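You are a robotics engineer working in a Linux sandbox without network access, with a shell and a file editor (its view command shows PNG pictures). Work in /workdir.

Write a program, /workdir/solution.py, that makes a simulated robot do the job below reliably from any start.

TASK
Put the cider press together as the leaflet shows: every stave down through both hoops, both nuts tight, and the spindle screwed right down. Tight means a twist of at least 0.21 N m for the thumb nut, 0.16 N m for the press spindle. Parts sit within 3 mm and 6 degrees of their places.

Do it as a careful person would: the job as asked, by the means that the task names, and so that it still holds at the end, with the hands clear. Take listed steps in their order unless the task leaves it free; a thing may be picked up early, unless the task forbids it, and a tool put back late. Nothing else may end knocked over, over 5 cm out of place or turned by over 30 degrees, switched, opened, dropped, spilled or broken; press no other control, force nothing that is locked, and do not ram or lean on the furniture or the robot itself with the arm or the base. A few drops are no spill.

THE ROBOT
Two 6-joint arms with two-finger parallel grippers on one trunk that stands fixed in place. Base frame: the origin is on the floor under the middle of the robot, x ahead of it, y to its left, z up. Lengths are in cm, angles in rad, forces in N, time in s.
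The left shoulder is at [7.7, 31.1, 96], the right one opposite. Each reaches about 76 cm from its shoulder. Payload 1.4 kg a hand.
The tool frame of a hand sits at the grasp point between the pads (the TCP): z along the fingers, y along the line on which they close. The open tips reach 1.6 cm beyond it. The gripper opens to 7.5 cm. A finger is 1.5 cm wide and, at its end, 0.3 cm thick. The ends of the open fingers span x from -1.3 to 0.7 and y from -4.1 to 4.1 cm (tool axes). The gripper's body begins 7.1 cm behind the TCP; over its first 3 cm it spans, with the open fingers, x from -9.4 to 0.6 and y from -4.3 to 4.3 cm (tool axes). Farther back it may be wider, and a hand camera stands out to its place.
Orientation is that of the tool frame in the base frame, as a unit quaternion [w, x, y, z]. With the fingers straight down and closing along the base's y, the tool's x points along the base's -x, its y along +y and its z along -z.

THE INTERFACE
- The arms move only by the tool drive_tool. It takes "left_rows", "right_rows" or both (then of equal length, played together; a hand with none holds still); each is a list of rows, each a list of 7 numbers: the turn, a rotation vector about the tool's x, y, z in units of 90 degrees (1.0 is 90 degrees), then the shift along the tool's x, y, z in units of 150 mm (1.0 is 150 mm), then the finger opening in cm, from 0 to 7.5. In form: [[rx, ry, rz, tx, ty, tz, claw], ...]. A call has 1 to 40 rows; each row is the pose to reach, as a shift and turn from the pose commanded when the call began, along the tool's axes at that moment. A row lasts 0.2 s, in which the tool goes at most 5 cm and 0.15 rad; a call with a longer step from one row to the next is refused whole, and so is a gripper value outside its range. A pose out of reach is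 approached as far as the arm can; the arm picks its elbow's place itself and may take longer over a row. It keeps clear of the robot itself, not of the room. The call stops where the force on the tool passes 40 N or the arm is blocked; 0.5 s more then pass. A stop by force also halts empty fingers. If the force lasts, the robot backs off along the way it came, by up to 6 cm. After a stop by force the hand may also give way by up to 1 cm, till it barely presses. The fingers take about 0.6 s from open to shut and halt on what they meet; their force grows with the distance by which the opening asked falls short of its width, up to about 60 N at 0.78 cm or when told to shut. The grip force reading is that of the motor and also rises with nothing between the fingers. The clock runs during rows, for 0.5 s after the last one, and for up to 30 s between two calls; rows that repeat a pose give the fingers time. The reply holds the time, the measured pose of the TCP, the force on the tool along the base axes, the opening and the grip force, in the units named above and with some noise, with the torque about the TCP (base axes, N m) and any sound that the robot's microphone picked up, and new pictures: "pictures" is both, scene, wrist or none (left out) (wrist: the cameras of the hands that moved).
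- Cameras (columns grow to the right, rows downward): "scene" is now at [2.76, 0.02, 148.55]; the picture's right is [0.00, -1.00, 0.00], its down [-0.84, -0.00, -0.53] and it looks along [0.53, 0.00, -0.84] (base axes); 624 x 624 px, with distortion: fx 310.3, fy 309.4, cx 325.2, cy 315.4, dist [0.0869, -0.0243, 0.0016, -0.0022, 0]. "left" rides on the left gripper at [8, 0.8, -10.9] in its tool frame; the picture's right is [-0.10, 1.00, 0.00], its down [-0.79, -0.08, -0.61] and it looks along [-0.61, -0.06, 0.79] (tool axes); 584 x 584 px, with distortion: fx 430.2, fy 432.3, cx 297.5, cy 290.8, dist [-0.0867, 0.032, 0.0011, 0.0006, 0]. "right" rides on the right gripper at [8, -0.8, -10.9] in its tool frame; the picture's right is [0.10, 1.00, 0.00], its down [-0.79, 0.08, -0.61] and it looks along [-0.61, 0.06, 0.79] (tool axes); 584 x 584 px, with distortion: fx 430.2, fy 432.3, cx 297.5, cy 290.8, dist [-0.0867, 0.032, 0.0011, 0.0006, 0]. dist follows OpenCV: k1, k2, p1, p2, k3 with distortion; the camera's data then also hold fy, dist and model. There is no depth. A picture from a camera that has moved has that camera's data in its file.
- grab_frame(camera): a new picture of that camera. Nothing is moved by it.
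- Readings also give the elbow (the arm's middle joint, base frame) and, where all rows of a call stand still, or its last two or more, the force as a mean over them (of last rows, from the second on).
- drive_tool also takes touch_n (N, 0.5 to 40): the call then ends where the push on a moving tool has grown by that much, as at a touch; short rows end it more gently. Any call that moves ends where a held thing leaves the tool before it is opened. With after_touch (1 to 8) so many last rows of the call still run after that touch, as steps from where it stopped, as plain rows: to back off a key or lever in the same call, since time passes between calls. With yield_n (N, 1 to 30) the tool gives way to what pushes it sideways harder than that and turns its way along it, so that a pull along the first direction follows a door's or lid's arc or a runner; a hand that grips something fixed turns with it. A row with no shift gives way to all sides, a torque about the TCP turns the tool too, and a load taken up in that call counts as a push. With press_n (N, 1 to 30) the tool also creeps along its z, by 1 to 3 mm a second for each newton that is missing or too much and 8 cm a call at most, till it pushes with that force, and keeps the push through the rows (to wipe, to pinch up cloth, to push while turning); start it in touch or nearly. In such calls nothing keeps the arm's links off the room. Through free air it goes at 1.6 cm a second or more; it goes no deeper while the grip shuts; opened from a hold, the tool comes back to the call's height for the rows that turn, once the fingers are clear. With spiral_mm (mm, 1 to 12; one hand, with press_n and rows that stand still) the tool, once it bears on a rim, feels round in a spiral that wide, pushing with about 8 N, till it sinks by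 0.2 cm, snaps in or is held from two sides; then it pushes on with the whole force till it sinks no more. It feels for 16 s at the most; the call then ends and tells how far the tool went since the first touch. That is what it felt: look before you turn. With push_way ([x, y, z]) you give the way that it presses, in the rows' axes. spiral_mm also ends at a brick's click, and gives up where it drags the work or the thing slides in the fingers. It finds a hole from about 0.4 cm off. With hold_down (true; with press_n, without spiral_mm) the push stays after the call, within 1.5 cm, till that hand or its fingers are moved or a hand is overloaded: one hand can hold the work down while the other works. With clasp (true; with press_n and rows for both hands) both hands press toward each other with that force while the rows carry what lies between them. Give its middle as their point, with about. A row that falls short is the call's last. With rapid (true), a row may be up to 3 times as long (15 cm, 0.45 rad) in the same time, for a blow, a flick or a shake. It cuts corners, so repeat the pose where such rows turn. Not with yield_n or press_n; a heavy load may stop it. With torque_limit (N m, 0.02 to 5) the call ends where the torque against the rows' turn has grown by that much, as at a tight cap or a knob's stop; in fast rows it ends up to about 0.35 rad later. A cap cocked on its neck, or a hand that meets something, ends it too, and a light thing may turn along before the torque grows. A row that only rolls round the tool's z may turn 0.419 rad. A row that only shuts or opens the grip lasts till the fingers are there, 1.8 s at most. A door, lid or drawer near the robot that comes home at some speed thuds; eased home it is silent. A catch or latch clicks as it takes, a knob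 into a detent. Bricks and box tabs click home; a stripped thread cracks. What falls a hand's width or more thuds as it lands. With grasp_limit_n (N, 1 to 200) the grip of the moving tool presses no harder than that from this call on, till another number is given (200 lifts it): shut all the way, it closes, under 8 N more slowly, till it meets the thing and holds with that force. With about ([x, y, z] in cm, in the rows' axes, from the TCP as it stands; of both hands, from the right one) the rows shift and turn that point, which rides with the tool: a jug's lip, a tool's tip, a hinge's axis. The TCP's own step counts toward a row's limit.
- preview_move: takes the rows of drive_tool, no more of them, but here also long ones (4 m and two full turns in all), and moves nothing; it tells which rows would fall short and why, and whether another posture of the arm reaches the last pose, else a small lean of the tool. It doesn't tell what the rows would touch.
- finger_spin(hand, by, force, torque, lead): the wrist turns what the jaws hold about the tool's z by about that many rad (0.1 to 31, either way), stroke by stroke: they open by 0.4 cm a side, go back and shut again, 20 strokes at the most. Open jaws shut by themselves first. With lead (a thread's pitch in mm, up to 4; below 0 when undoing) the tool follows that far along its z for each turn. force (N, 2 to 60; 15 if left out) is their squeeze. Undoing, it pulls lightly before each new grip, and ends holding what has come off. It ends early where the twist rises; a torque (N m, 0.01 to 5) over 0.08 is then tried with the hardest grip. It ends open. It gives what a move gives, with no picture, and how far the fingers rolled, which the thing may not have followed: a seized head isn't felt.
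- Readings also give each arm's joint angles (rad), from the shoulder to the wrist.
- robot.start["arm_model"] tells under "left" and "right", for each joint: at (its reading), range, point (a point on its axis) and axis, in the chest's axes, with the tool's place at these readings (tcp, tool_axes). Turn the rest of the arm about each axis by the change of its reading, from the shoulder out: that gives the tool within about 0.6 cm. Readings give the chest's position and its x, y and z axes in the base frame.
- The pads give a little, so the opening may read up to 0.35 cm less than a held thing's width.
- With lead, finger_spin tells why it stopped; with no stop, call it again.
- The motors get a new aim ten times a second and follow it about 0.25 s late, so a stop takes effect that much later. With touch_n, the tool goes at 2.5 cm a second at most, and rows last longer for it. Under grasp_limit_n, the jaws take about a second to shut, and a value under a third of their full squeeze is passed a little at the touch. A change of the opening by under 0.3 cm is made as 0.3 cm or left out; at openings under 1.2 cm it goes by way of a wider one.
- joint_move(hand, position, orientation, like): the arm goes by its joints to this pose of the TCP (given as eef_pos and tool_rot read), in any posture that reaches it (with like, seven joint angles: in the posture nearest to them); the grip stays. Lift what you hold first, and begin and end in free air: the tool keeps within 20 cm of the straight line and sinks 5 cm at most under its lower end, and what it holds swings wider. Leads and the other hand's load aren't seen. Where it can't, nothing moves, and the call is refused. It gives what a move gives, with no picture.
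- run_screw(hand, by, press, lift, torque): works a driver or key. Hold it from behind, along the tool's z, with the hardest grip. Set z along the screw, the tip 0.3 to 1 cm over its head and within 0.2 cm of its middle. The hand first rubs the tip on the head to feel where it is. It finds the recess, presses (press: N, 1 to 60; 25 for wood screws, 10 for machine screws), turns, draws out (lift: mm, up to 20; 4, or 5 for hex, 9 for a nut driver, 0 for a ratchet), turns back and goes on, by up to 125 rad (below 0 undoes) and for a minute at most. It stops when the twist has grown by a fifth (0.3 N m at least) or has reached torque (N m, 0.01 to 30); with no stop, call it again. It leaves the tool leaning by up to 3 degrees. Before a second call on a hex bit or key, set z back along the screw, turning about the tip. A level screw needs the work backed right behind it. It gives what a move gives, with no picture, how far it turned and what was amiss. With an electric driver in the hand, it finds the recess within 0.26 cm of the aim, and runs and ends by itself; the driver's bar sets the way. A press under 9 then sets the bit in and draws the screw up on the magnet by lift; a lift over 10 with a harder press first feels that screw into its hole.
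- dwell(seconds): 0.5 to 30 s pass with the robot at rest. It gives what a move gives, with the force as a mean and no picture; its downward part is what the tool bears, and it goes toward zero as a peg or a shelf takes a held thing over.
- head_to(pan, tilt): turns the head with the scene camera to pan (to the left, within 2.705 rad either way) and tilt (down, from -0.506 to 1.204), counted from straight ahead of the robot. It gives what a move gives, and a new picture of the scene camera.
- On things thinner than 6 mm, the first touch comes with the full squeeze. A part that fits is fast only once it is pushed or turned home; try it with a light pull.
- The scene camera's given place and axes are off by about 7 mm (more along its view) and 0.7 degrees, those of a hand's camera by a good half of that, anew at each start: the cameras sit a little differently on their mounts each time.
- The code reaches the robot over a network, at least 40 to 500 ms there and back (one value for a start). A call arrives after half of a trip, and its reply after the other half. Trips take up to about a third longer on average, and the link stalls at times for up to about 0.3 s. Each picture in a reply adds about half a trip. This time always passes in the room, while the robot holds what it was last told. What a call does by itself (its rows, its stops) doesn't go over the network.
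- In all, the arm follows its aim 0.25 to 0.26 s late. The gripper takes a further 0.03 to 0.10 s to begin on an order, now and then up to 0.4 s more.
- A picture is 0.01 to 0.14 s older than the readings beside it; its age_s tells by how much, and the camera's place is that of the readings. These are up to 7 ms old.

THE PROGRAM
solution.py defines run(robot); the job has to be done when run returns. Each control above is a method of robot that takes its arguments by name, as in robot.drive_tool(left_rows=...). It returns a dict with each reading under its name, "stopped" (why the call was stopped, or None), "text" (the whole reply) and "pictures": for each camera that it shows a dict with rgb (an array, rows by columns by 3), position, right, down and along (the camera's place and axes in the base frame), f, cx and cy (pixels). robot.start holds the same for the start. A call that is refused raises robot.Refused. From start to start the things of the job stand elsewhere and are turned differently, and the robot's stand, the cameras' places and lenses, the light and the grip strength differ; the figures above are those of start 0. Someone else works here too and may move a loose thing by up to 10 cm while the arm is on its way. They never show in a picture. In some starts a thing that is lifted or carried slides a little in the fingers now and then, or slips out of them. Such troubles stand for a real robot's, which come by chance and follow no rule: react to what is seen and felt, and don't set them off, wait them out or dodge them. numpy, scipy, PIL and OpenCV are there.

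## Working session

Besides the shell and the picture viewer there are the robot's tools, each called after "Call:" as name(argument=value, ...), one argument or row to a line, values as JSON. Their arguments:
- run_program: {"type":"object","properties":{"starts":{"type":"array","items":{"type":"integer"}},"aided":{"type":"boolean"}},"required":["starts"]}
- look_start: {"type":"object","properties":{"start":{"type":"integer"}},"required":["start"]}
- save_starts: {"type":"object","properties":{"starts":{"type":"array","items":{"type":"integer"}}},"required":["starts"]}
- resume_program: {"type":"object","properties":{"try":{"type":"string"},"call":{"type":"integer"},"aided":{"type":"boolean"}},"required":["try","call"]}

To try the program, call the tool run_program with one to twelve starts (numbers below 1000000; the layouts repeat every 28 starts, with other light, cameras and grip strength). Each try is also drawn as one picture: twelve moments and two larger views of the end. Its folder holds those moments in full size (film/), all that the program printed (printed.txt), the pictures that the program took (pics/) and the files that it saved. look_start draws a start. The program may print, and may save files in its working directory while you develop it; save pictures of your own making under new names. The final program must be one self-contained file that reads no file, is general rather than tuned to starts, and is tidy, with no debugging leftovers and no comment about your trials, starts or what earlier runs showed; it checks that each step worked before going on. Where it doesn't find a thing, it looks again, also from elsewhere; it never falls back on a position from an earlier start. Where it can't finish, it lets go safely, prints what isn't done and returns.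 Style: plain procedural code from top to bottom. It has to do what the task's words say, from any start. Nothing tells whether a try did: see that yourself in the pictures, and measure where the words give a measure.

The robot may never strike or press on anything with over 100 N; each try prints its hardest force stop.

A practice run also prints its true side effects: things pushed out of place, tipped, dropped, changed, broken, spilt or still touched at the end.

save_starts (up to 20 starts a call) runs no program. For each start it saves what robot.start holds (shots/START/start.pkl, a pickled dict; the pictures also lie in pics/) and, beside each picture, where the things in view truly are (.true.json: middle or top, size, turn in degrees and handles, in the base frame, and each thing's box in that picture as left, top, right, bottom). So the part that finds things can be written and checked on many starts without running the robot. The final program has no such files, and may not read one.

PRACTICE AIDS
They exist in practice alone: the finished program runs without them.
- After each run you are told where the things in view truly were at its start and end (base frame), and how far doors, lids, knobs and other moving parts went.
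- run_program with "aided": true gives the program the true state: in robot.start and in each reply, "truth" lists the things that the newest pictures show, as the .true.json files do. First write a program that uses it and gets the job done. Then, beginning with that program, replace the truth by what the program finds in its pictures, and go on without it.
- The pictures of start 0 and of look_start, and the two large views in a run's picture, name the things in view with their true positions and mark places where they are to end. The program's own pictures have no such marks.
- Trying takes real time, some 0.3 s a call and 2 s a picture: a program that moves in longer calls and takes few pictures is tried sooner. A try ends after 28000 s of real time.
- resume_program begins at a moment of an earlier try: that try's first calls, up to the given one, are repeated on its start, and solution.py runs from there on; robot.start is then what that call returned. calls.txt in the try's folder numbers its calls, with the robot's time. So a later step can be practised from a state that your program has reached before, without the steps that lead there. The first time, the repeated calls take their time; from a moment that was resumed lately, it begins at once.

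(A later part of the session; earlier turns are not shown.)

```bash
cd /workdir && cat p/04_belief.py p/05_moves.py
```

```text
# ---------------------------------------------------------------- what is believed about arms, cameras and things

# An arm's errors: of its base, its joints' zeros, their give under weight, the load, the tool, a rest that wanders,
# a shift of the tool that comes about through the joints, and the log of the most that a joint adds for that shift.
BASE, ZEROS, GIVE, LOAD, TOOL, WANDER, SHIFT, MOST = np.split(np.arange(33), [6, 12, 16, 17, 23, 29, 32])
AT = {'left': np.arange(33), 'right': 33 + np.arange(33), 'scene': 66 + np.arange(6)}
STATE = np.zeros(72)
COV = np.zeros((72 + 6 * 24,) * 2)
THINGS = []
PIVOT = pose(p=[45, 0, 80])
WANDERS = np.repeat([.075, .0025], 3)
MOUNT = {hand: pose(turn(EY, -.6595) @ turn(UP, np.pi / 2), [8, .8 * SIDE[hand], -11]) for hand in HANDS}
for _hand in HANDS:
    MOUNT[_hand][:3, :3] = turn(UP, .0977 * SIDE[_hand]) @ MOUNT[_hand][:3, :3]


def spread(shift, angle, lift=None, lean=None):
    """Covariance of a twist; lift and lean, where given, hold for the height and for turns about level axes."""
    lift, lean = shift if lift is None else lift, angle if lean is None else lean
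    return np.diag([shift, shift, lift, lean, lean, angle]) ** 2


def begin(robot):
    NOW.update(robot=robot, command={}, opening={}, calm={}, reading={}, walls=[], ghosts=[], table=None, green=False, tint={},
               gains=dict.fromkeys(AT, np.ones(3, np.float32)))
    THINGS.clear()
    COV[:], STATE[:] = 0, 0
    bases = np.r_[AT['left'][BASE], AT['right'][BASE]]
    COV[np.ix_(bases, bases)] = np.kron(np.ones((2, 2)), spread(.6, .009))
    COV[np.ix_(AT['scene'], AT['scene'])] = spread(.7, .012)
    for hand in HANDS:
        STATE[AT[hand][np.r_[BASE[4], GIVE, SHIFT, MOST]]] = -.015, .0006, .002, .008, .02, .3, 0, .5, np.log(.16)
        L = np.diag(np.r_[[.2] * 3, [.004] * 3, [.012] * 3, .06, .04, .05, .001, .004, .005, .008, 0,
                          [.08] * 3, [.004] * 3, WANDERS, .35, .4, .3, .25])
        # The shift undoes most of what the wrist's zeros do to the tool's place.
        L[SHIFT] += np.array([[24.6, 0, 0], [0, 9, -5], [-3.2, 0, 0]]) @ L[ZEROS[3:]]
        COV[np.ix_(AT[hand], AT[hand])] += L @ L.T
    take_readings(robot.start)
    for hand in HANDS:
        NOW['command'][hand], NOW['opening'][hand], NOW['calm'][hand] = NOW['reading'][hand], 7.5, 0


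def take_readings(reply):
    NOW['reply'] = reply
    for hand in HANDS:
        T = pose(Rotation.from_quat(np.roll(reply[hand + '_tool_rot'], -1)).as_matrix(), reply[hand + '_eef_pos'])
        way = twist_to(NOW['reading'].get(hand, T), T)
        fade(hand, np.exp(-norm(way[:3]) / 12 - norm(way[3:]) / .8))
        NOW['reading'][hand] = T


def fade(hand, share):
    """Keeps only a share of what is known about an arm's wandering error."""
    at = AT[hand][WANDER]
    STATE[at] *= share
    COV[at] *= share
    COV[:, at] *= share
    COV[at, at] += (1 - share ** 2) * WANDERS ** 2


def width(hand):
    return NOW['reply'][hand + '_gripper_width']


def droop(hand, q, x):
    """How far the joints truly are from the readings q."""
    links = chain(hand, np.maximum(q, [-9, -9, .3, -9, -9, -9]))
    nudge = np.linalg.solve(joint_slopes(*links), np.broadcast_to(np.r_[x[SHIFT], 0, 0, 0], q.shape)[..., None])[..., 0]
    nudge /= (1 + (np.abs(nudge).max(-1, keepdims=True) / np.exp(x[MOST])) ** 8) ** (1 / 8)
    return x[ZEROS] + nudge + np.insert(x[GIVE] * weight_torques(*links, x[LOAD][0]), [0, 4], 0, -1)


def tool(hand, x=None):
    """Where the tool truly is."""
    x = STATE[AT[hand]] if x is None else x
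    q = inverse(hand, NOW['reading'][hand])
    T = twisted(PIVOT, x[BASE]) @ inv(PIVOT) @ forward(hand, q + droop(hand, q, x)) @ twisted(np.eye(4), x[TOOL])
    return twisted(T, x[WANDER])


def angles_for(hand, T, rounds=5):
    """The joint readings at which the tool truly is at T."""
    x = STATE[AT[hand]]
    q = bare = inverse(hand, PIVOT @ inv(twisted(PIVOT, x[BASE])) @ twisted(T, -x[WANDER]) @ inv(twisted(np.eye(4), x[TOOL])))
    for _ in range(rounds):
        q = bare - droop(hand, q, x)
    return q


def ease(hand, T):
    return slack(angles_for(hand, T, 2))


def tool_slopes(hand, point):
    """How the twist, about point, of what rides on a tool depends on the state."""
    x, H = STATE[AT[hand]], np.zeros((6, len(COV)))
    T = tool(hand)
    H[:, AT[hand]] = twist_at(T[:3, 3], point) @ np.transpose([twist_to(T, tool(hand, x + e)) for e in 1e-4 * np.eye(len(x))]) / 1e-4
    return H


def new_thing(kind, T=np.eye(4), on=None):
    THINGS.append(dict(kind=kind, at=len(STATE) + 6 * len(THINGS) + np.arange(6), T=T, on=on, hand=None, seat=None,
                       lost=True, was=None, checked=False, tries=0))
    return THINGS[-1]


def settle_thing(thing, T, cov, on=None, hand=None):
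    """Believes a thing to be at T, forgetting all else about it. One that is on another shares that one's errors;
    for one in a hand, T is in the tool's frame."""
    at = thing['at']
    COV[at], COV[:, at] = 0, 0
    if on:
        M = twist_at(on['T'][:3, 3], T[:3, 3])
        COV[at] = M @ COV[on['at']]
        COV[:, at] = COV[:, on['at']] @ M.T
    thing.update(T=T, on=on, hand=hand, lost=False)
    M = twist_at(pivot(thing), T[:3, 3])
    COV[np.ix_(at, at)] += M @ cov @ M.T


def pivot(thing):
    """The point about which a thing is likely to turn: the grip if it is held, else its middle."""
    return UP if thing['hand'] else carried(thing['T'], [MODEL[thing['kind']]['middle']])[0]


def of_kind(kind):
    return [thing for thing in THINGS if thing['kind'] == kind]


def with_riders(thing):
    return [thing] + [rider for other in THINGS if other['on'] is thing for rider in with_riders(other)]


def base_of(thing):
    return base_of(thing['on']) if thing['on'] else thing


def press():
    return with_riders(of_kind('pan')[0])


def held(hand):
    return next((thing for thing in THINGS if thing['hand'] == hand), None)


def where(thing):
    return tool(thing['hand']) @ thing['T'] if thing['hand'] else thing['T']


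def doubt(thing, cov):
    """Allows for a thing having moved, together with all that is on it."""
    M = np.zeros((len(COV), 6))
    for other in with_riders(thing):
        M[other['at']] = twist_at(pivot(thing), other['T'][:3, 3])
    COV[:] += M @ cov @ M.T


def thing_slopes(thing):
    hand = thing['hand']
    H = tool_slopes(hand, where(thing)[:3, 3]) if hand else np.zeros((6, len(COV)))
    H[:, thing['at']] = both(tool(hand)[:3, :3]) if hand else np.eye(6)
    if thing['kind'] in ROUND:
        axis = where(thing)[:3, 2]
        H[3:] -= np.outer(axis, axis) @ H[3:]
    return H


def camera_pose(cam):
    if cam['name'] == 'scene':
        return cam['given'] @ twisted(np.eye(4), STATE[AT['scene']])
    return tool(cam['name']) @ MOUNT[cam['name']]


def camera_slopes(cam):
    if cam['name'] != 'scene':
        return tool_slopes(cam['name'], cam['T'][:3, 3])
    H = np.zeros((6, len(COV)))
    H[:, AT['scene']] = both(cam['T'][:3, :3])
    return H


def snap(name):
    cam = camera(name, NOW['robot'].grab_frame(camera=name)['pictures'][name])
    cam['T'] = camera_pose(cam)
    return cam


def hand_bodies(hand, T):
    jaws = {s: T @ pose(p=s * EY * width(hand) / 2) for s in (-1, 1)}
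    return [(part[s], jaws[s]) for part in (FINGER, KNUCKLE) for s in (-1, 1)] + [(PALM, T)]


def arm_bodies(hand):
    T = tool(hand)
    points, wrist, _ = chain(hand, inverse(hand, T))
    ways = unit(np.diff(points[:3], axis=0))
    links = [pose(np.c_[np.cross(wrist[:, 1], way), wrist[:, 1], way], start) for start, way in zip(points, ways)]
    return hand_bodies(hand, T) + [(RIG[hand], T), (MODEL['wrist'], pose(wrist, points[3]))] + [(MODEL['link'], link) for link in links]


def bodies_of(things):
    return [(MODEL[thing['kind']], where(thing)) for thing in things]


def others_than(group):
    return [thing for thing in THINGS if not thing['lost'] and not any(thing is member for member in group)]


def lose(thing):
    for other in with_riders(thing):
        other['lost'] = True
    thing.update(was=(thing['T'], thing['on']), on=None, seat=None)


def lost_things():
    return [thing for thing in THINGS if thing['lost'] and not thing['on']]


def set_load(hand, mass):
    at = AT[hand][LOAD]
    COV[at], COV[:, at] = 0, 0
    STATE[at], COV[at, at] = mass, (mass / 2) ** 2


def check_loads():
    """Breaks off the work if a part has slipped out of a hand; that part is then lost somewhere below it."""
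    for hand in HANDS:
        thing = held(hand)
        if thing and NOW['opening'][hand] == 0 and width(hand) < thing['across'] - .6:
            low = carried(where(thing), SKIN[thing['kind']])[:, 2].min()
            settle_thing(thing, raised(where(thing), TABLE - low), spread(1., .1))
            lose(thing)
            set_load(hand, 0.)
            trace('SLIPPED', thing['kind'], thing['T'][:3, 3], low - TABLE, width(hand))
            raise InterruptedError('the ' + thing['kind'] + ' has slipped out')


def fits(things, least):
    """Tells whether some things, taken together, fitted the pictures in which they were last looked for."""
    points = [thing['points'] for thing in things]
    return sum(points) >= 10 and np.average([thing['worth'] for thing in things], weights=points) >= least


def see(cams, teams, company=()):
    """Fits teams [(things, least worth)], and some company, to fresh pictures, and believes the result if each team fits.

    Each thing's 'points' and 'worth' then tell how much of its outline showed and how well that fitted.
    """
    group = list({id(thing): thing for things, _ in [*teams, (company, 0)] for thing in things}.values())
    for cam in cams:
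        cam['T'] = camera_pose(cam)
    H = np.vstack([camera_slopes(cam) for cam in cams] + [thing_slopes(thing) for thing in group])
    blur = np.tile([.015, .015, .015, .0008, .0008, .0008], len(cams) + len(group))
    values, vectors = np.linalg.eigh(H @ COV @ H.T + np.diag(blur ** 2))
    still, arms = bodies_of(others_than(group)), {hand: arm_bodies(hand) for hand in HANDS}

    def rest(cam, T):
        if cam['name'] == 'scene':
            return still + arms['left'] + arms['right']
        return still + arms[OTHER[cam['name']]] + hand_bodies(cam['name'], T @ inv(MOUNT[cam['name']]))

    crisp = np.array([CRISP.get(thing['kind'], 1) for thing in group])
    u, told, points, worth = match(cams, bodies_of(group), rest, vectors * np.sqrt(values), .26 * crisp)
    worth /= crisp
    for thing, n, w in zip(group, points, worth):
        thing.update(points=n, worth=w)
    trace_see(cams, group, points, worth, u)
    if not all(fits(*team) for team in teams):
        return False
    K = COV @ H.T @ (vectors / np.sqrt(values))
    change = K @ u
    COV[:] -= K @ (np.eye(len(u)) - np.linalg.inv(np.eye(len(u)) + told)) @ K.T
    COV[:] = (COV + COV.T) / 2
    STATE[:] += change[:len(STATE)]
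    for thing in THINGS:
        thing['T'] = twisted(thing['T'], change[thing['at']])
    trace_belief(group)
    return True


def see_anew(cams, doubts, teams, company=()):
    """Like see, but allows for things having moved by [(thing, covariance)]."""
    before = COV.copy()
    for thing, cov in doubts:
        doubt(thing, cov)
    seen = see(cams, teams, company)
    if not seen:
        COV[:] = before
    return seen


def fit_mount(cams, start):
    """Finds how a hand's camera sits on its mount, from the open fingers in its pictures."""
    hand = cams[0]['name']
    bodies = hand_bodies(hand, np.eye(4))
    L = np.vstack([np.sqrt(spread(.35, .004))] * len(cams) + [np.zeros((12, 6))])
    u = match([dict(cam, T=start) for cam in cams], bodies[:2], lambda cam, T: bodies[2:], L)[0]
    MOUNT[hand] = twisted(start, L[:6] @ u)


# ---------------------------------------------------------------- keeping clear

ARMS_APART = 5.


def standing(skip=()):
    """All that stands about, as [(prisms, pose)].

    A lost thing may be anywhere near its last place, and ghosts are what a plan has to leave room for.
    """
    things = [(BULK[thing['kind']], thing['T']) for thing in others_than(skip) if not thing['hand']]
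    for thing in THINGS:
        if thing['lost'] and thing['was'] and not thing['on']:
            corners = carried(thing['T'], MODEL[thing['kind']]['points']) - pivot(thing)
            things.append((np.array([[0, 0, -30, corners[:, 2].max(), 0, 0, norm(corners[:, :2]).max() + 5, 99]]), pose(p=pivot(thing))))
    return things + NOW['walls'] + NOW['ghosts'] + [(BULK['trunk'], np.eye(4))]


def obstacles(skip=()):
    return prism_set(standing(skip))


def prism_set(placed):
    prisms = np.vstack([p for p, _ in placed])
    frames = np.array([T @ pose(p=[x, y, (bottom + top) / 2]) for p, T in placed for x, y, bottom, top in p[:, :4]])
    half = np.c_[prisms[:, 4:6] + prisms[:, 6:7], (prisms[:, 3] - prisms[:, 2]) / 2]
    return dict(prisms=prisms, frames=frames, half=half, extent=(np.abs(frames[:, :3, :3]) @ half[..., None])[..., 0])


def gaps(points, radii, room, far=3.):
    """The gap between balls and the nearest prism of room, counted up to far."""
    P, r = points.reshape(-1, 3), np.broadcast_to(radii, points.shape[:-1]).ravel()
    gap = np.full(len(P), far)
    for prism, frame, half, extent in zip(room['prisms'], room['frames'], room['half'], room['extent']):
        near = np.flatnonzero(P[:, 2] - r < frame[2, 3] + extent[2] + far)
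        near = near[(np.abs(P[near, :2] - frame[:2, 3]) < extent[:2] + far + r[near, None]).all(1)]
        if len(near):
            local = np.abs((P[near] - frame[:3, 3]) @ frame[:3, :3])
            out = local[:, :2] - prism[4:6]
            side = norm(np.maximum(out, 0)) + np.minimum(out.max(1), 0) - prism[6]
            out = np.c_[np.maximum(side, -side - prism[7]), local[:, 2] - half[2]]
            gap[near] = np.minimum(gap[near], norm(np.maximum(out, 0)) + np.minimum(out.max(1), 0) - r[near])
    return gap.reshape(points.shape[:-1])


def arm_balls(hand, T, opening):
    """Balls that fill hand, wrist and forearm with the tool at the poses T."""
    balls = BALLS[hand]
    points, wrist, _ = chain(hand, inverse(hand, T))
    own = balls[:, :3] + np.multiply.outer(opening, balls[:, 4:] * EY / 2)
    joint = carried(pose(wrist, points[..., 3, :]), [[-6.3, 0, 0], [-3.5, 0, -6], [0, 0, -7.4]])
    forearm = points[..., 2:3, :] + (points[..., 1:2, :] - points[..., 2:3, :]) * np.linspace(.2, 1, 5)[:, None]
    return np.concatenate([carried(T, own), joint, forearm], -2), np.r_[balls[:, 3], 4, 3.3, 4, [4.2] * 5]


def clearance(hand, T, opening, room, cargo=None, partner=None):
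    """The least gap that the arm, and points that it carries, keep with the tool at the poses T."""
    points, radii = arm_balls(hand, T, opening)
    if cargo is not None:
        points, radii = np.concatenate([points, carried(T, cargo)], -2), np.r_[radii, np.zeros(len(cargo))]
    gap = np.minimum(gaps(points, radii, room), points[..., 2] - radii - TABLE).min(-1)
    if partner is not None:
        theirs, sizes = partner
        coarse = (radii > .9) | (np.arange(len(radii)) % 4 == 0)
        points, radii = points[..., coarse, :], radii[coarse]
        apart = norm(points)[..., None] ** 2 + norm(theirs) ** 2 - 2 * points @ theirs.T
        gap = np.minimum(gap, (np.sqrt(np.maximum(apart, 0)) - radii[:, None] - sizes).min((-1, -2)) - ARMS_APART)
    return gap


def cargo_of(hand):
    thing = held(hand)
    return carried(thing['T'], SKIN[thing['kind']]) if thing else None


def as_partner(hand, poses=None):
    """Balls that fill an arm where it is, or at each of some poses."""
    poses = tool(hand)[None] if poses is None else poses
    points, radii = arm_balls(hand, poses, width(hand))
    coarse = (radii > .9) | (np.arange(len(radii)) % 4 == 0)
    points, radii = points[:, coarse].reshape(-1, 3), np.tile(radii[coarse], len(poses))
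    if held(hand):
        cargo = carried(poses, cargo_of(hand)).reshape(-1, 3)
        points, radii = np.vstack([points, cargo]), np.r_[radii, np.zeros(len(cargo))]
    return points, radii


def route(hand, goal, opening):
    """Tool poses between which the arm gets to goal by its joints without touching anything, or None."""
    start, room, cargo, partner = tool(hand), obstacles(), cargo_of(hand), as_partner(OTHER[hand])
    ends = np.array([start, goal])
    near_ends = np.minimum(clearance(hand, ends, opening, room, cargo, partner), 1.5) - .15
    vias = [raised(backed(T, back), up) for T in ends for back, up in ((0, 3), (0, 7), (0, 12), (0, 17), (5, 0), (5, 5), (10, 4), (7, 11))]
    middle = inverse(hand, ends)[:, 0]
    for count in (12, 60):
        towards = RANDOM.uniform(middle.min() - .3, middle.max() + .3, count)
        places = SHOULDER[hand] + turn(UP, towards)[:, :, 0] * RANDOM.uniform(26, 56, (count, 1)) + UP * RANDOM.uniform(2, 20, (count, 1))
        extra = pose(leaning(towards + RANDOM.normal(0, .5, count), RANDOM.uniform(.5, 1.3, count)), places)
        nodes = np.concatenate([np.array(vias), extra])
        nodes = nodes[ease(hand, nodes) > .03]
        nodes = np.concatenate([ends, nodes[clearance(hand, nodes, opening, room, cargo, partner) > 1.5]])
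        q = inverse(hand, nodes)
        cost = norm((q[:, None] - q) * [45, 35, 30, 22, 22, 22]) + 4
        free = set()
        while True:
            before = dijkstra(cost, indices=0, return_predecessors=True)[1]
            if before[1] < 0:
                break
            path = [1]
            while path[0]:
                path.insert(0, before[path[0]])
            for a, b in zip(path, path[1:]):
                if (a, b) not in free:
                    T = forward(hand, np.linspace(q[a], q[b], int(cost[a, b] / 1.5)))
                    away = norm(T[:, None, :3, 3] - ends[:, :3, 3])
                    if (clearance(hand, T, opening, room, cargo, partner) < np.minimum((near_ends + .2 * away).min(1), 1.5)).any():
                        cost[a, b] = cost[b, a] = 0
                        break
                    free.add((a, b))
            else:
                return nodes[path]
    return None


# ---------------------------------------------------------------- moving

def paced(at, step, angle=.13):
    """Poses at(0..1), a row apart, that start and end gently."""
    for n in range(1, 400):
        speed = np.minimum(np.minimum(np.arange(n), np.arange(n)[::-1]) + 1, 3)
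        T = at(np.r_[0, np.cumsum(speed) / speed.sum()])
        turns = norm(rotvec(T[1:, :3, :3] @ np.swapaxes(T[:-1, :3, :3], 1, 2)))
        if norm(np.diff(T[:, :3, 3], axis=0)).max() <= step and turns.max() <= angle:
            return list(T[1:])


def straight(A, B, step=1.5):
    return paced(lambda s: twisted(A, np.outer(s, twist_to(A, B))), step)


def rows_for(hand, commands, opening):
    D = inv(NOW['command'][hand]) @ commands
    return np.c_[rotvec(D[:, :3, :3]) / (np.pi / 2), D[:, :3, 3] / 15, np.full(len(D), opening)].tolist()


def play(commands, free=True, **options):
    """Plays commanded poses {hand: poses}. Returns why the robot stopped on the way, if it did."""
    for k in range(0, max(len(T) for T in commands.values()), 40):
        rows = {hand + '_rows': rows_for(hand, T[k:k + 40], NOW['opening'][hand]) for hand, T in commands.items()}
        reply = NOW['robot'].drive_tool(**rows, **options)
        take_readings(reply)
        stopped = reply['stopped'] or next((key for key in reply if 'out of reach' in key), None)
        for hand, T in commands.items():
            last = T[k:k + 40][-1]
            NOW['calm'][hand] = 0 if stopped else NOW['calm'][hand] + free
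            trust = 1 if stopped else free * max(1 / (NOW['calm'][hand] + 1), .12)
            NOW['command'][hand] = twisted(last, trust * twist_to(last, NOW['reading'][hand]))
        trace_play(commands, reply, stopped, options)
        check_loads()
        if stopped:
            return stopped
    return None


def small_steps(hand, commands, angle=.147):
    """Fills in commands wherever the step from the one before is too long for a row."""
    T = np.concatenate([NOW['command'][hand][None], commands])
    return np.array([row for A, B in zip(T, T[1:]) for row in paced(lambda s: twisted(A, np.outer(s, twist_to(A, B))), 4.8, angle)])


def commands_for(hand, poses, angle=.147):
    """The commands that truly bring the tool to poses."""
    return small_steps(hand, forward(hand, angles_for(hand, np.array(poses))), angle)


def aimed(hand):
    """Where the tool would truly be if it were just where it was told to go."""
    return tool(hand) @ inv(NOW['reading'][hand]) @ NOW['command'][hand]


def glide(hand, goal, step=1.5, **options):
    """Moves the tool in a straight line."""
    return play({hand: commands_for(hand, straight(aimed(hand), goal, step) + [goal])}, **options)


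def set_jaws(hand, opening, **options):
    NOW['opening'][hand] = opening
    return play({hand: np.array([NOW['command'][hand]] * 2)}, free=False, **options)


def withdraw(hand):
    """Takes the fingers away from what is between or beside them."""
    start, room = aimed(hand), obstacles()
    ways = np.array([backed(start, 4.5), raised(backed(start, 2.5), 2.5), raised(start, 4.5), backed(start, 3.)])
    steps = np.array([twisted(start, np.outer([.2, .4, .7, 1], twist_to(start, T))) for T in ways])
    gap = clearance(hand, steps, width(hand), room, partner=as_partner(OTHER[hand]))
    worth = np.minimum(gap.min(1), .25) * 4 + .2 * np.minimum(gap[:, -1], 1.5) + 200 * np.minimum(ease(hand, steps).min(1) - .02, 0)
    if ease(hand, ways[worth.argmax()]) > -.02:
        glide(hand, ways[worth.argmax()], 1.)


def park_poses(hand):
    towards, out, high = grid(SIDE[hand] * np.array([.95, .6, .2, -.3]), [30, 25], [6, 12])
    return pose(leaning(towards, .45), SHOULDER[hand] + turn(UP, towards)[:, :, 0] * out[:, None] + UP * high[:, None])


def make_way(hand, partner):
    """Parks an arm if it is near balls that the other one is going to fill."""
    room, opening = obstacles(), width(hand)
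    if clearance(hand, tool(hand), opening, room, partner=partner) >= min(clearance(hand, tool(hand), opening, room), 1.5):
        return
    poses = park_poses(hand)
    poses = poses[(ease(hand, poses) > .05) & (clearance(hand, poses, opening, room, partner=partner) > 1.5)]
    if not any(travel(hand, T, ask=False) for T in poses):
        raise RuntimeError('the arms are in each other\'s way')


def travel(hand, goal, opening=None, then=(), ask=True):
    """Takes the tool to goal round all obstacles, with room for the poses that it will then take. Tells whether it got there."""
    opening = NOW['opening'][hand] if opening is None else opening
    widest = width(hand) if held(hand) else max(opening, width(hand))
    if ease(hand, goal) < 0:
        return False
    if not held(hand) and clearance(hand, tool(hand), widest, obstacles()) < .3:
        withdraw(hand)
    if ask:
        make_way(OTHER[hand], as_partner(hand, np.array([goal, *then])))
    path = route(hand, goal, widest)
    if path is None and ask and travel(OTHER[hand], park_poses(OTHER[hand])[0], ask=False):
        path = route(hand, goal, widest)
    if path is None:
        return False
    q = inverse(hand, path)
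    poses = [T for a, b in zip(q, q[1:]) for T in paced(lambda s: forward(hand, a + np.outer(s, b - a)), 3.5 if held(hand) else 4.4)]
    NOW['opening'][hand] = opening
    commands = np.concatenate([NOW['command'][hand][None], commands_for(hand, poses + [goal])])
    if stopped := play({hand: commands[1:]}):
        reached = norm(commands[:, :3, 3] - NOW['reading'][hand][:3, 3]).argmin()
        play({hand: small_steps(hand, commands[:max(reached, 1)][:-6:-1])})
    return not stopped


def park():
    """Takes both hands up and aside."""
    for hand in HANDS:
        poses = park_poses(hand)
        if norm(twist_to(poses[0], tool(hand))) > 1:
            any(travel(hand, T, None if held(hand) else 7.5, ask=False) for T in poses)
```

```bash
cd /workdir && cat p/06_find.py p/07_plan.py
```

```text
# ---------------------------------------------------------------- finding things by their colours

# For each paint, the ranges of log green, log red / green and log blue / green, taken against the table.
SHADES = np.array([[[-.36, .2], [-.1, .06], [-.06, .05]], [[-2, .3], [.55, 2], [-.3, .4]], [[-1, .35], [.17, .55], [-.4, -.02]],
                   [[-4, -.42], [-.1, .2], [-.08, .35]], [[-.9, .45], [.02, .22], [.07, .3]], [[-.8, .4], [-.05, .36], [-1.3, -.08]],
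                   [[-1.3, -.2], [.2, .48], [-.25, .02]], [[-4, -.6], [-.1, 2], [-2, .4]], [[.02, 1], [.03, .3], [.05, .35]]])
TRUNK_GREY, TABLE_GREEN = (120, 120, 120), (158, 182, 148)
ZOOM = 260.
CELLS = np.array([[x, y, TABLE] for y in np.arange(-130, 130.) for x in np.arange(-40, 140.)]).reshape(260, 180, 3)
# The ways in which things can rest: turns from upright.
RESTS = dict(stave=[0 * EX, 1.57 * EX, 1.57 * EY], sleeve=[0 * EX, 1.57 * EX], nut=[0 * EX, 1.57 * EX, np.pi * EX],
             plunger=[0 * EX, 1.864 * EX], spindle=[1.57 * EX, 1.28 * EX, np.pi * EX], beam=[0 * EX, 1.57 * EX, 2.8 * EX], hoop=[0 * EX, np.pi * EX])


def balance(cam, points, colour):
    """Takes out a camera's colour cast from now on, by points that are mostly of a known colour."""
    xy = flat(camera_pose(cam), points)
    xy = xy[(np.abs(xy) < .95 * cam['size'] / cam['f'] / 2).all(1)]
    if cam['name'] != 'scene':
        xy = xy[cast(stage(MOUNT[cam['name']], hand_bodies(cam['name'], np.eye(4))), xy)[1] < 0]
    if len(xy) > 200:
        columns, rows = np.clip(to_pixel(cam, xy), 0, cam['size'] - 1).astype(int).T
        gains = np.median(np.array(colour) / (cv2.blur(cam['rgb'], (3, 3))[rows, columns] + 3), 0)
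        NOW['gains'][cam['name']] = NOW['gains'][cam['name']] * (gains / gains[1]).astype(np.float32)


def add_colours(cam):
    """Adds undistorted pictures of how much each pixel looks like each paint, and of where it shows nothing or the robot."""
    cam['T'] = camera_pose(cam)
    cam['mid'] = int(ZOOM * cam['size'][0] / cam['f'][0] / 1.9)
    axis = np.arange(-cam['mid'], cam['mid'] + 1) / ZOOM
    uv = to_pixel(cam, np.stack(np.meshgrid(axis, axis), -1)).astype(np.float32)
    r, g, b = cv2.split(np.log(cv2.remap(cv2.GaussianBlur(cam['rgb'], (0, 0), cam['f'][0] / 450), uv, None, cv2.INTER_LINEAR) + 5))
    shade = np.dstack([g, r - g, b - g])
    table = (g > 4.4) & (shade[..., 1:] < -.05).all(2)
    if table.sum() > 1500 or cam['name'] not in NOW['tint']:
        NOW['tint'][cam['name']] = np.median(shade[table], 0) if table.any() else np.array([5.2, -.12, -.17])
    shade -= NOW['tint'][cam['name']]
    table = (table & (np.abs(shade) < [.5, .08, .08]).all(2)).astype(np.float32)[..., None]
    shade -= cv2.blur(shade * table, (45, 45)) / (cv2.blur(table, (45, 45))[..., None] + .02)
    cam['looks'] = np.array([np.clip(.5 + np.minimum(shade - low, high - shade) / [.2, .05, .05], 0, 1).prod(2)
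                             for low, high in SHADES.transpose(0, 2, 1)], np.float32)
    cam['looks'][BRASS] = np.maximum(cam['looks'][BRASS], .6 * cam['looks'][WHITE])
    if cam['name'] == 'scene':
        robot = arm_bodies('left') + arm_bodies('right') + [(MODEL['trunk'], np.eye(4))]
    else:
        robot = hand_bodies(cam['name'], tool(cam['name'])) + arm_bodies(OTHER[cam['name']])
    cam['blind'] = np.pad(g[1:-1, 1:-1] < 1.7, 1, constant_values=True) | drawn(cam, robot, 6).any(0)


def pixels(cam, points):
    """Row and column of points in the undistorted picture."""
    xy = np.clip(np.rint(flat(cam['T'], points) * ZOOM + cam['mid']), 0, 2 * cam['mid']).astype(int)
    return xy[..., 1], xy[..., 0]


def drawn(cam, bodies, grow=0):
    """For each paint, the pixels of the undistorted picture that solids of that paint cover."""
    masks = np.zeros(cam['looks'].shape, np.uint8)
    for m, T in bodies:
        for corners, paint in zip(m['corners'], m['paint']):
            xy = np.clip(flat(cam['T'], carried(T, corners)), -20, 20)
            if (np.abs(xy) < 20).all(1).sum() > 2:
                xy -= unit(xy - xy.mean(0)) * .6 / ZOOM
                cv2.fillConvexPoly(masks[paint], cv2.convexHull(((xy * ZOOM + cam['mid']) * 8).astype(np.int32)), 1, cv2.LINE_8, 3)
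    return np.array([cv2.dilate(mask, np.ones((2 * grow + 1,) * 2)) for mask in masks]) if grow else masks


def map_table(cam):
    """Adds what a picture shows of the table to its outline, and walls off what lies beside and behind it."""
    add_colours(cam)
    # Looking at a layer below the top as well keeps the table's green rim from counting as top.
    at = pixels(cam, np.array([CELLS, CELLS - 3.5 * UP]))
    NOW['green'] = np.where(cam['blind'][at].any(0), NOW['green'], cam['looks'][GREEN][at].min(0) > .6)
    _, labels, stats, _ = cv2.connectedComponentsWithStats(cv2.erode(NOW['green'].astype(np.uint8), np.ones((3, 3))))
    top = (labels > 0) & (stats[labels, 4] > 35)
    if top.any():
        centre, size, angle = cv2.minAreaRect(CELLS[top][:, :2].astype(np.float32))
        towards = np.radians(angle + 90 * (size[0] > size[1]))
        towards += np.pi * (np.cos(towards - heading(np.array(centre))) < 0)
        deep, wide = np.sort(size) / 2
        NOW['table'] = pose(turn(UP, towards), [*centre, TABLE]), np.array([deep, wide])
        shoulders = carried(inv(NOW['table'][0]), list(SHOULDER.values()))[:, 1]
        walls = [(deep + 15, 0, 10, 150)] + [(0, s * max(wide + 15, (s * shoulders).max() + 55), 150, 10) for s in (-1, 1)]
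        NOW['walls'] = [(np.array([[x, y, -TABLE, 100, a, b, 0, 99] for x, y, a, b in walls]), NOW['table'][0])]


def inland(points):
    """How far points are inside the table's edges."""
    T, half = NOW['table']
    return (half - np.abs((points - T[:3, 3]) @ T[:3, :2])).min(-1)


def evidence(cam):
    """For each paint and pixel: up to 1 if it looks like that paint and no known thing accounts for it, and -1 if it is table."""
    T, half = NOW['table']
    top = carried(T, np.transpose(grid(*(np.linspace(-h, h, 30) for h in half - 1), [0])))
    region = np.zeros(cam['blind'].shape, np.uint8)
    cv2.fillConvexPoly(region, cv2.convexHull(np.transpose(pixels(cam, top)[::-1]).astype(np.int32)), 1)
    known = drawn(cam, bodies_of(others_than([])), 2)
    known[BROWN] = known[WOOD] = known[BROWN] | known[WOOD]
    looks, green = cam['looks'], cam['looks'][GREEN]
    explained = np.maximum((looks * known).max(0), .4 * known.any(0))
    signs = np.maximum(np.maximum(looks, .3 * (1 - green)) - explained, 0) - green * (1 - explained)
    signs[:WHITE, region == 0] = 0
    signs[np.arange(len(signs)) != BLACK] *= 1 - known[WHITE]
    return signs * ~cam['blind']


def likeness(cam, bodies):
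    """How well bodies account for the evidence, without leaving more of their colours around them."""
    masks, signs = drawn(cam, bodies), cam['signs']
    masks[[GREEN, HOLE]] = 0
    inside = masks.any(0)
    around = (cv2.dilate(inside.astype(np.uint8), np.ones((9, 9))) > cv2.dilate(inside.astype(np.uint8), np.ones((3, 3))))
    if not around.any():
        return 0.
    main = masks.sum((1, 2)).argmax()
    return np.where(masks[:, inside], signs[:, inside], -1).max(0).mean() - np.maximum(signs[main][around], 0).mean()


def floor_under(points):
    """The height of what a loose part would rest on at some points."""
    height = np.full(len(points), TABLE)
    for thing in others_than([]):
        if thing['kind'] in ('pan', 'rack'):
            _, _, _, top, a, b = BULK[thing['kind']][0, :6]
            height[(np.abs(carried(inv(thing['T']), points)[:, :2]) < [a, b]).all(1)] = TABLE + top
    return height


def resting(kind, way, middles, yaws):
    """Poses of a thing that rests in one way on some points."""
    corners = MODEL[kind]['points'] @ rot(way).T
    base = (corners.min(0) + corners.max(0)) / 2 * [1, 1, 0] + corners[:, 2].min() * UP
    return pose(turn(UP, yaws), middles) @ pose(rot(way), -base)


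def known_room():
    return prism_set([(BULK[thing['kind']], thing['T']) for thing in others_than([]) if not thing['hand']] + NOW['walls'])


def landing_spots(kind, propped):
    """The points on which a thing may rest freely, or those on which it may stand while it leans on another."""
    T, half = NOW['table']
    spots = carried(T, np.transpose(grid(*(np.arange(-h, h, .7 + .3 * propped) for h in half), [0])))
    spots = spots[from_arms(spots) < 90 + 20 * (kind == 'leaflet')]
    if propped:
        spots = np.concatenate([spots + high * UP for high in (0, FLOOR, 6, FLOOR + HOOP_TOP)])
        return spots[np.abs(gaps(spots + UP, 0., known_room(), 9.) + .5) < np.ptp(SKIN[kind], axis=0).max() / 2 + 1]
    spots[:, 2] = floor_under(spots) if kind in MASS else TABLE
    return spots


def guesses(cams, kind, bodies, ways, spots):
    """The likeliest poses of a thing, which with all that is on it is made up of bodies."""
    solids = [(carried(T, corners), paint, area) for m, T in bodies for corners, paint, area in zip(m['corners'], m['paint'], m['areas'])]
    share = np.array([area * (paint not in (GREEN, HOLE)) for _, paint, area in solids])
    drawn_from = [solids[i] for i in np.searchsorted(np.cumsum(share) / share.sum(), np.arange(.005, 1, .01))]
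    inner = np.array([RANDOM.dirichlet([1, 1, 1]) @ RANDOM.permutation(corners)[:3] for corners, _, _ in drawn_from])
    paints = np.array([paint for _, paint, _ in drawn_from])
    found = []
    for way in ways:
        points = carried(resting(kind, way, spots, 0.), inner[::2])
        backing = np.mean([np.maximum(cam['signs'][paints[::2], *pixels(cam, points)], 0).mean(1) for cam in cams], 0)
        near = spots[np.argsort(-backing)[:min(np.sum(backing > .08), 4000 // len(ways))]]
        yaws = [0.] if kind in ROUND and abs(rot(way)[2, 2]) > .99 else np.radians(np.arange(0, 360, 10))
        poses = np.array([resting(kind, way, near, yaw) for yaw in yaws])
        score = np.zeros(poses.shape[:2])
        for cam in cams:
            for i, some in enumerate(poses):
                rows, columns = pixels(cam, carried(some, inner))
                area = rows.var(1) * columns.var(1) - ((rows * columns).mean(1) - rows.mean(1) * columns.mean(1)) ** 2
                score[i] += cam['signs'][paints, rows, columns].mean(1) * (np.abs(area) ** .25 * norm(near - cam['T'][:3, 3])) ** .7
        for _ in range(10 * (len(near) > 0)):
            i, j = np.unravel_index(score.argmax(), score.shape)
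            found.append((score[i, j], poses[i, j]))
            score[np.ix_(np.abs(wrapped(np.subtract(yaws, yaws[i]))) < .6, norm(near - near[j]) < 3)] = -1
    found.sort(key=lambda item: -item[0])
    return [T for score, T in found[:12] if score > .5 * found[0][0]]


def framed(cam, kind, T):
    """Tells whether nearly all of a thing lies inside a picture."""
    uv = to_pixel(cam, flat(cam['T'], carried(T, SKIN[kind])))
    return ((uv > 8) & (uv < cam['size'] - 8)).all(1).mean() > (.3 if kind == 'leaflet' else .9)


def spot(thing, cams, any_way):
    """Searches pictures for a lost thing with all that is on it, and tells whether it was found.

    With any_way a part may have fallen over, or lean on something.
    """
    kind, group = thing['kind'], with_riders(thing)
    own = [(MODEL[other['kind']], inv(thing['T']) @ other['T']) for other in group]
    for cam in cams:
        cam['signs'] = evidence(cam)
    trace_views(thing, cams, any_way)
    ways = RESTS.get(kind, [0 * EX])[:None if any_way else 1]
    starts = [(T, None, False) for T in guesses(cams, kind, own, ways, landing_spots(kind, False))]
    starts += [(raised(block['T'], .55), block, False) for block in of_kind('block') if kind == 'spindle' and not block['lost']]
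    starts += [(*thing['was'], False)] if thing['was'] else []
    if any_way and kind in MASS:
        leans = [rotvec(turn(axis, angle) @ rot(way)) for way in ways for axis in (EX, EY) for angle in (-.6, -.25, .25, .6)]
        starts += [(T, None, True) for T in guesses(cams, kind, own, ways + leans, landing_spots(kind, True))]
        starts += [(*thing['was'], True)] if thing['was'] else []
    rest, room, best = bodies_of(others_than([])), known_room(), (.55, None, None, None)
    for start, on, propped in starts:
        bodies = [(m, start @ T) for m, T in own]
        middle, leeway = carried(start, [MODEL[kind]['middle']])[0], spread(.6, .12, *((.6, .12) if propped else (.1, .01)))
        L = np.vstack([np.zeros((6 * len(cams), 6))] + [twist_at(middle, T[:3, 3]) @ np.sqrt(leeway) for _, T in bodies])
        u, _, points, worth = match(cams, bodies, lambda cam, T: rest, L)
        T = twisted(start, L[6 * len(cams):][:6] @ u)
        likes = [likeness(cam, [(m, T @ D) for m, D in own]) for cam in cams if framed(cam, kind, T)]
        like, edges = np.mean(likes or [0]), points @ worth / max(points.sum(), 1)
        outside = carried(T, SKIN[kind])
        gap = gaps(outside, 0., room).min()
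        possible = not any_way or on or gap > -.8 and outside[:, 2].min() > TABLE - .6 and (gap < .8 or not propped)
        trace_spot(kind, T, like, edges, propped, gap, possible)
        score = like + edges - .1 * propped - .1 * (T[2, 2] < -.5)
        if possible and min(like, edges) > .2 and score > best[0]:
            best = score, T, on, propped
    _, T, on, propped = best
    if T is not None:
        for other, (_, D) in zip(group, own):
            if other is not thing:
                settle_thing(other, T @ D, spread(.06, .01, .02), other['on'])
            elif propped:
                settle_thing(thing, T, spread(.5, .08), on)
            else:
                settle_thing(thing, T, spread(.06, .01) if on else spread(1.5, .05, .1 * any_way, .03 * any_way), on)
        if norm(twist_to(cams[-1]['T'], camera_pose(cams[-1]))) < .5:
            see(cams[-1:], [], group + others_than(group))
        thing['checked'] = cams[-1]['name'] != 'scene'
    return T is not None


def review(cam):
    """Checks what is believed against a fresh picture, and makes that picture ready to be searched."""
    known = [thing for thing in others_than([]) if not thing['hand']]
    fitted = known and see([cam], [(known, .25)])
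    for base in known if cam['name'] != 'scene' else []:
        group = with_riders(base)
        if not base['on'] and base['kind'] != 'leaflet' and sum(thing['points'] for thing in group) >= 30 and not fits(group, .3):
            if see_anew([cam], [(base, spread(.8, .1, 0, 0))], [(group, .4)]):
                trace('moved', base['kind'])
                fitted = see([cam], [(known, .25)])
    for thing in known if fitted and cam['name'] != 'scene' else []:
        if not thing['lost'] and framed(cam, thing['kind'], thing['T']) and norm(thing['T'][:3, 3] - cam['T'][:3, 3]) < 60:
            thing['checked'] |= thing['points'] >= 20 and thing['worth'] > .3
            if thing['points'] >= 30 and thing['worth'] < (.08 if thing['on'] else .2) and not thing['seat'] and thing['kind'] != 'leaflet':
                trace('refuted', thing['kind'], thing['worth'], thing['points'])
                lose(thing)
    add_colours(cam)
    return cam


# ---------------------------------------------------------------- choosing grips

ALL_ROUND = np.arange(0, 360, 15)
TILTS = np.r_[-60:45:7.5, 45:70:2.5, 75:121:7.5]
ANY_TILTS, FAR_TILTS = np.arange(-180, 180, 7.5), np.arange(48, 76, 2)
FLATS = 36, 72, 108, 144, 216, 252, 288, 324


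def joined(*sets):
    return [np.concatenate(a) for a in zip(*sets)]


def grips(spots, tilts=TILTS, depth=1.):
    """Tool poses in a thing's frame, with the widths gripped and a cost, for spots (point, headings, width, cost)."""
    found = []
    for point, headings, across, cost in spots:
        towards, tilt = grid(np.radians(headings), np.radians(tilts))
        found.append((backed(pose(leaning(towards, tilt), point), depth), np.full(len(tilt), across),
                      cost + .25 * np.clip(tilt - .35, -1.5, 1.5) ** 2))
    return joined(*found)


def face_grips(aside, depth, cost):
    """Grips on the two faces of the spindle's knob."""
    towards, roll = grid(np.radians(np.arange(0, 360, 3)), [-np.pi / 2, np.pi / 2])
    T = backed(pose(leaning(towards, np.pi / 2) @ turn(UP, roll), (SHAFT + .78) * UP), depth) @ pose(p=aside * EX)
    return T, np.full(len(T), 1.56), np.full(len(T), cost)


def bush_grips():
    """Grips on the beam's low bush, with the fingertips' lower corners down on the beam."""
    towards, tilt = grid(np.radians(np.r_[60:121:7.5, 240:301:7.5]), np.radians(np.r_[15:45:5, 45:60:2.5]))
    R = leaning(towards, tilt)
    T = pose(R, BEAM_TOP * UP - R @ [.58, 0, TIPS])
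    return T, np.full(len(T), 2.4), .3 + .25 * (tilt - .35) ** 2


def stave_grips(heights, tilts=TILTS):
    """Grips on a stave's faces and sides; those off its middle are for one that lies flat."""
    spots = ((0, [0, 180], 1.2, 0), (0, [90, 270], 2.3, 0), (-.35, [90], 2.3, .05), (.35, [270], 2.3, .05))
    return grips([([0, y, z], headings, across, cost + more) for z, cost in heights for y, headings, across, more in spots], tilts)


def wall_grips(angles, across, cost, high=5.35, ahead=0., tilts=TILTS):
    """Grips on the upper hoop, with one finger inside it."""
    return grips([(turn(UP, np.radians(a)) @ [across / 2 + 4.04, s * ahead, high], [a + s * 90], across, cost)
                  for a in angles for s in (-1, 1)], tilts)


GRIPS = dict(
    hoop=wall_grips(FLATS, 1.98, 0),
    stave=stave_grips(((8.3, .02), (7.6, 0))),
    plunger=grips([([0, 0, z], ALL_ROUND, 2.38, cost) for z, cost in ((8.7, 0), (7.6, .02))]),
    sleeve=grips([([0, 0, z], ALL_ROUND, 1.96, cost) for z, cost in ((3.7, 0), (2.4, .03), (4.9, .08))]),
    beam=grips([([x, 0, 1.08], [0, 180], 3.2, .04 * abs(x)) for x in (0, -3, 3)]),
    nut=grips([([0, 0, 1.08], ALL_ROUND, 3., 0)]),
    spindle=joined(grips([([0, 0, SHAFT + .5], ALL_ROUND, 2 * KNOB, 0)]), face_grips(0, 2.55, .3)))
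# Further grips, too slight for fitting a part but good enough for moving it about the table.
ANY_GRIPS = dict(
    GRIPS,
    hoop=joined(GRIPS['hoop'], wall_grips(range(18, 360, 36), 2.3, .3), wall_grips(FLATS, 1.98, .15, 5.65, .6, FAR_TILTS)),
    sleeve=joined(GRIPS['sleeve'], grips([([0, 0, 5.15], ALL_ROUND, 1.96, .2)], FAR_TILTS, 1.25)),
    stave=joined(GRIPS['stave'], stave_grips(((6, .05), (4.5, .05)), ANY_TILTS)),
    beam=joined(GRIPS['beam'], bush_grips()),
    nut=joined(GRIPS['nut'], grips([([0, 0, z], ALL_ROUND, 3., .1) for z in (1.08, .65)], ANY_TILTS),
               grips([([0, 0, 1.25], ALL_ROUND, 3., .2)], FAR_TILTS, 1.2)),
    spindle=joined(GRIPS['spindle'], face_grips(-1.3, 2.1, .4), face_grips(1.3, 2.1, .4),
                   grips([([0, 0, z], ALL_ROUND, across, cost) for z, across, cost in ((4.8, 1.1, .1), (3, 1.1, .2), (1.1, .94, .3))],
                         np.arange(22.5, 165, 7.5), .8)))
TURNED_OVER = {kind: pose(turn(EX, np.pi), height * UP) for kind, height in dict(stave=9, sleeve=5.6).items()}
# How far above its seat a part clears the press, and how far above it the close fit begins.
CLEAR = dict(hoop=9.4, stave=9., plunger=9., sleeve=8.8, beam=3.2, nut=1.4, spindle=3.6)
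ENTRY = dict(CLEAR, stave=6.2, plunger=6.2)
# How far above its seat a threaded part meets its thread.
THREAD_TOP = dict(nut=.72, spindle=1.4)
# The heights above its seat at which a part may be let go. The beam slides down by itself: in the grip it would tip and jam.
DROPS = dict({kind: (0.,) for kind in CLEAR}, stave=(0., .6, 1.2, 1.8), beam=(1.9,), **{kind: (z,) for kind, z in THREAD_TOP.items()})
APPROACH, JAW_GAP, LIGHT_GRIP = 6., 1.3, 16
# Holes into which a fingertip can hook.
HOLES = dict(beam=[[0, 0, BUSH_TOP]], hoop=SLOT * turn(UP, np.arange(10) * np.pi / 5)[:, 0])


def alike(kind, T):
    """The poses in which a part is just as it is at T."""
    poses = T @ pose(turn(UP, np.radians(ALL_ROUND if kind in ROUND else [0, 180])))
    return np.concatenate([poses, poses @ TURNED_OVER[kind]]) if kind in TURNED_OVER else poses


def upright(T):
    return T[2, 2] > .95


def lift_for(thing):
    """How far a part has to be lifted to come free."""
    if thing['on'] and base_of(thing)['kind'] == 'pan':
        return CLEAR[thing['kind']] + 1
    return 4. if thing['on'] else 2.


def pick_ease(hand, thing, start, tools, across, room):
    """How well a hand takes a thing at start with each of the tool poses; below 0 it cannot.

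    The more often a thing has been tried, the less room the fingers ask for.
    """
    way = np.array([tools, backed(tools, APPROACH / 3), backed(tools, APPROACH), raised(tools, lift_for(thing))])
    worth = np.minimum(ease(hand, way).min(0) - .04, .25)
    good = np.flatnonzero(worth > 0)
    gap = clearance(hand, way[:3, good], across[good] + JAW_GAP, room).min(0, initial=9)
    worth[good] = np.where(gap > max(.17 - .1 * thing['tries'], -.1), (worth[good] + .2 * np.clip(gap, 0, .5)) * (1 - .5 * np.abs(tools[good, 2, 1])), -1)
    return worth


def best_pick(thing, skip=()):
    """How well a part can be taken at best, were some things not there, and the balls that the arm then fills."""
    grip, across, _ = ANY_GRIPS[thing['kind']]
    worth = np.array([pick_ease(hand, thing, thing['T'], thing['T'] @ grip, across, obstacles(skip)) for hand in HANDS])
    h, g = np.unravel_index(worth.argmax(), worth.shape)
    return worth[h, g], arm_balls(HANDS[h], thing['T'] @ grip[g], across[g])


def pick_options(thing, start, choice):
    """For each hand: the grips with which it can take a thing from start, their widths, and how good they are."""
    kind, options = thing['kind'], []
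    grip, across, cost = choice[kind]
    if kind in TURNED_OVER and not upright(start):
        grip, across, cost = joined(choice[kind], (TURNED_OVER[kind] @ grip, across, cost))
    cost = cost + RANDOM.uniform(0, .15 * thing['tries'], len(cost)) + .1 * thing['tries']
    room = prism_set([(BULK[kind], start)] + standing([thing]))
    for hand in HANDS:
        taking = pick_ease(hand, thing, start, start @ grip, across, room)
        options += [(hand, grip[taking > 0], across[taking > 0], (taking - cost)[taking > 0])] * int((taking > 0).any())
    return options


def best_put(thing, options, goals, rise=2.5, drops=(0.,)):
    """The best of the options for taking a thing and lowering it by rise to one of the goals, or None.

    Where the hand cannot go all the way down, it may let go at the least of the heights drops that it gets to.
    """
    room, best = obstacles([thing]), None
    for hand, grip, across, taking in options:
        g, k = grid(np.arange(len(grip)), np.arange(len(goals)))
        put = goals[k] @ grip[g]
        near = slack(inverse(hand, raised(put, rise))) > -.1
        g, k, put = g[near], k[near], put[near]
        room_left = ease(hand, np.array([put, raised(put, rise + 1.5)])).min(0) - .04
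        worth = np.where(room_left > 0, taking[g] + np.minimum(room_left, .25) * 1.5, -9)
        worth[carried(put, BALLS[hand][-1:, :3])[:, 0, 2] < TABLE + BALLS[hand][-1, 3] - drops[-1]] = -9
        order = np.argsort(-worth)[:min(np.sum(worth > -9), 400)]
        for some in np.array_split(order, len(order) // 25 + 1):
            if not len(some) or best and worth[some[0]] + .2 < best['worth']:
                break
            heights = np.r_[drops, np.linspace(drops[-1], rise, 5)[1:]]
            gap = clearance(hand, raised(put[some], heights[:, None]), across[g[some]] + .7, room)
            gap = np.minimum.accumulate(gap[::-1])[::-1][:len(drops)]
            total = np.where(gap > .17, worth[some] + .25 * np.minimum(gap, .8) - .12 * np.array(drops)[:, None], -9)
            d, j = np.unravel_index(total.argmax(), total.shape)
            if total[d, j] > (best['worth'] if best else -9):
                i = some[j]
                best = dict(worth=total[d, j], hand=hand, grip=grip[g[i]], across=across[g[i]], goal=goals[k[i]], drop=drops[d])
    return best


def seat_pose(seat):
    return seat['on']['T'] @ seat['T']


def seat_plan(thing, seat, start):
    kind = thing['kind']
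    return best_put(thing, pick_options(thing, start, GRIPS), alike(kind, seat_pose(seat)), CLEAR[kind], DROPS[kind])


def from_arms(points):
    """The level distance of points from the nearer shoulder."""
    return norm(points[..., None, :2] - [SHOULDER[hand][:2] for hand in HANDS]).min(-1)


def free_places(thing, way, count):
    """Poses in which a part can rest in one way, within reach and clear of all else; the better ones tend to come first.

    The beam can also lie on the empty rack.
    """
    rack, places = of_kind('rack')[0], []
    floors = [(*NOW['table'], 40000, obstacles([thing]))]
    if thing['kind'] == 'beam' and len(with_riders(rack)) == 1:
        floors.append((raised(rack['T'], BULK['rack'][0, 3]), BULK['rack'][0, 4:6] - 2.5, count, obstacles([thing, rack])))
    for T, half, samples, room in floors:
        spots = carried(T, RANDOM.uniform(-1, 1, (samples, 3)) * np.r_[half, 0])
        spots = spots[(np.abs(from_arms(spots) - 46) < 18) & (gaps(spots + UP, 0., room) > 2.5)]
        poses = resting(thing['kind'], way, spots, RANDOM.uniform(0, 2 * np.pi, len(spots)))
        points = carried(poses, SKIN[thing['kind']])
        gap = np.minimum(gaps(points, 0., room, 6.), inland(points)).min(1)
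        worth = gap - .5 * np.maximum(from_arms(spots) - 56, 0) + 2 * RANDOM.gumbel(size=len(gap))
        places.append(poses[gap > 1.5][np.argsort(-worth[gap > 1.5])[:count]])
    return np.concatenate(places)


def relay_plan(thing, onward, ways):
    """The best move of a part to rest on the table in one of some ways, or None.

    onward(pose) gives the plan, if any, by which the part would go on from there.
    """
    options, plans = pick_options(thing, thing['T'], ANY_GRIPS), []
    for way in ways if options else []:
        for T in free_places(thing, way, 250):
            if (plan := best_put(thing, options, alike(thing['kind'], T))) and (after := onward(T)):
                plans.append(dict(plan, worth=min(plan['worth'], after['worth'])))
            if len(plans) == 20:
                break
        if plans:
            break
    return max(plans, key=lambda plan: plan['worth'], default=None)


def raising_plan(thing, start):
    """The best way to stand a part up where it lies, or None."""
    spot = carried(start, [MODEL[thing['kind']]['middle']])[0]
    return best_put(thing, pick_options(thing, start, ANY_GRIPS), pose(turn(UP, np.radians(ALL_ROUND)), [*spot[:2], TABLE]))


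def lasso_plan(hoop, thing, options):
    """A plan, out of some options, for taking the hoop frame and lowering it round a far part, with the way for pulling that in."""
    size, room = np.ptp(carried(thing['T'], SKIN[thing['kind']]), axis=0), obstacles([hoop, thing])
    for inner, outer, option in [(*margins, option) for margins in ((3.3, .8), (3.5, .1), (3.65, -.3)) for option in options]:
        inward = unit((SHOULDER[option[0]] - pivot(thing)) * [1, 1, 0])
        centre = pivot(thing) * [1, 1, 0] + inward * (inner - size[:2].max() / 2) + (TABLE + .3) * UP
        goals = pose(turn(UP, np.radians(np.arange(0, 360, 6))), centre)
        for far, aside in zip(*grid([9, 6], [0, -.35, .35, -.7, .7])) if best_put(hoop, [option], goals, size[2] + .5) else []:
            way = far * turn(UP, aside) @ inward
            passed = shifted(goals, np.multiply.outer([[0], [.5], [1]], way))
            free = (gaps(carried(passed, SKIN['hoop']), 0., room).min(2) > [[outer], [.8], [.8]]).all(0)
            plan = best_put(hoop, [option], goals[free], size[2] + .5)
            if plan and clearance(option[0], shifted(plan['goal'] @ plan['grip'], np.outer([.3, .6, 1], way)), 2., room).min() > .8:
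                return dict(plan, way=way, rise=size[2] + 1.5)
    return None


def hook_plan(thing):
    """The best hand, pose over a hole of a far part, and way for drawing that part nearer, or None."""
    kind, room, plans = thing['kind'], obstacles([thing]), []
    top = carried(thing['T'], MODEL[kind]['points'])[:, 2].max()
    for hand in HANDS:
        for hole in carried(thing['T'], HOLES[kind]) if kind in HOLES else []:
            towards, tilt, roll = grid(heading(hole - SHOULDER[hand]) + np.linspace(-.6, .6, 7), np.arange(.6, 1.2, .05), [-.8, 0, .8])
            R, ways = leaning(towards, tilt) @ turn(UP, roll), -7 * turn(UP, towards)[:, :, 0]
            corner = np.c_[-np.sign(R[:, 2, :2].round(3)) * [.58, .3], np.full(len(R), TIPS)]
            tools = pose(R, [*hole[:2], top] - np.einsum('nij,nj->ni', R, corner))
            poses = np.array([raised(tools, 2.), tools, shifted(tools, ways / 2), shifted(tools, ways)])
            drawn_to = carried(thing['T'], SKIN[kind]) + ways[:, None]
            worth = np.min([ease(hand, poses).min(0) - .04, (clearance(hand, poses, 0., room).min(0) - .6) / 3,
                            gaps(drawn_to, 0., room).min(1) - .5], 0)
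            plans.append(dict(worth=worth.max(), hand=hand, over=inv(thing['T']) @ tools[worth.argmax()], way=ways[worth.argmax()]))
    return max((plan for plan in plans if plan['worth'] > 0), key=lambda plan: plan['worth'], default=None)
```

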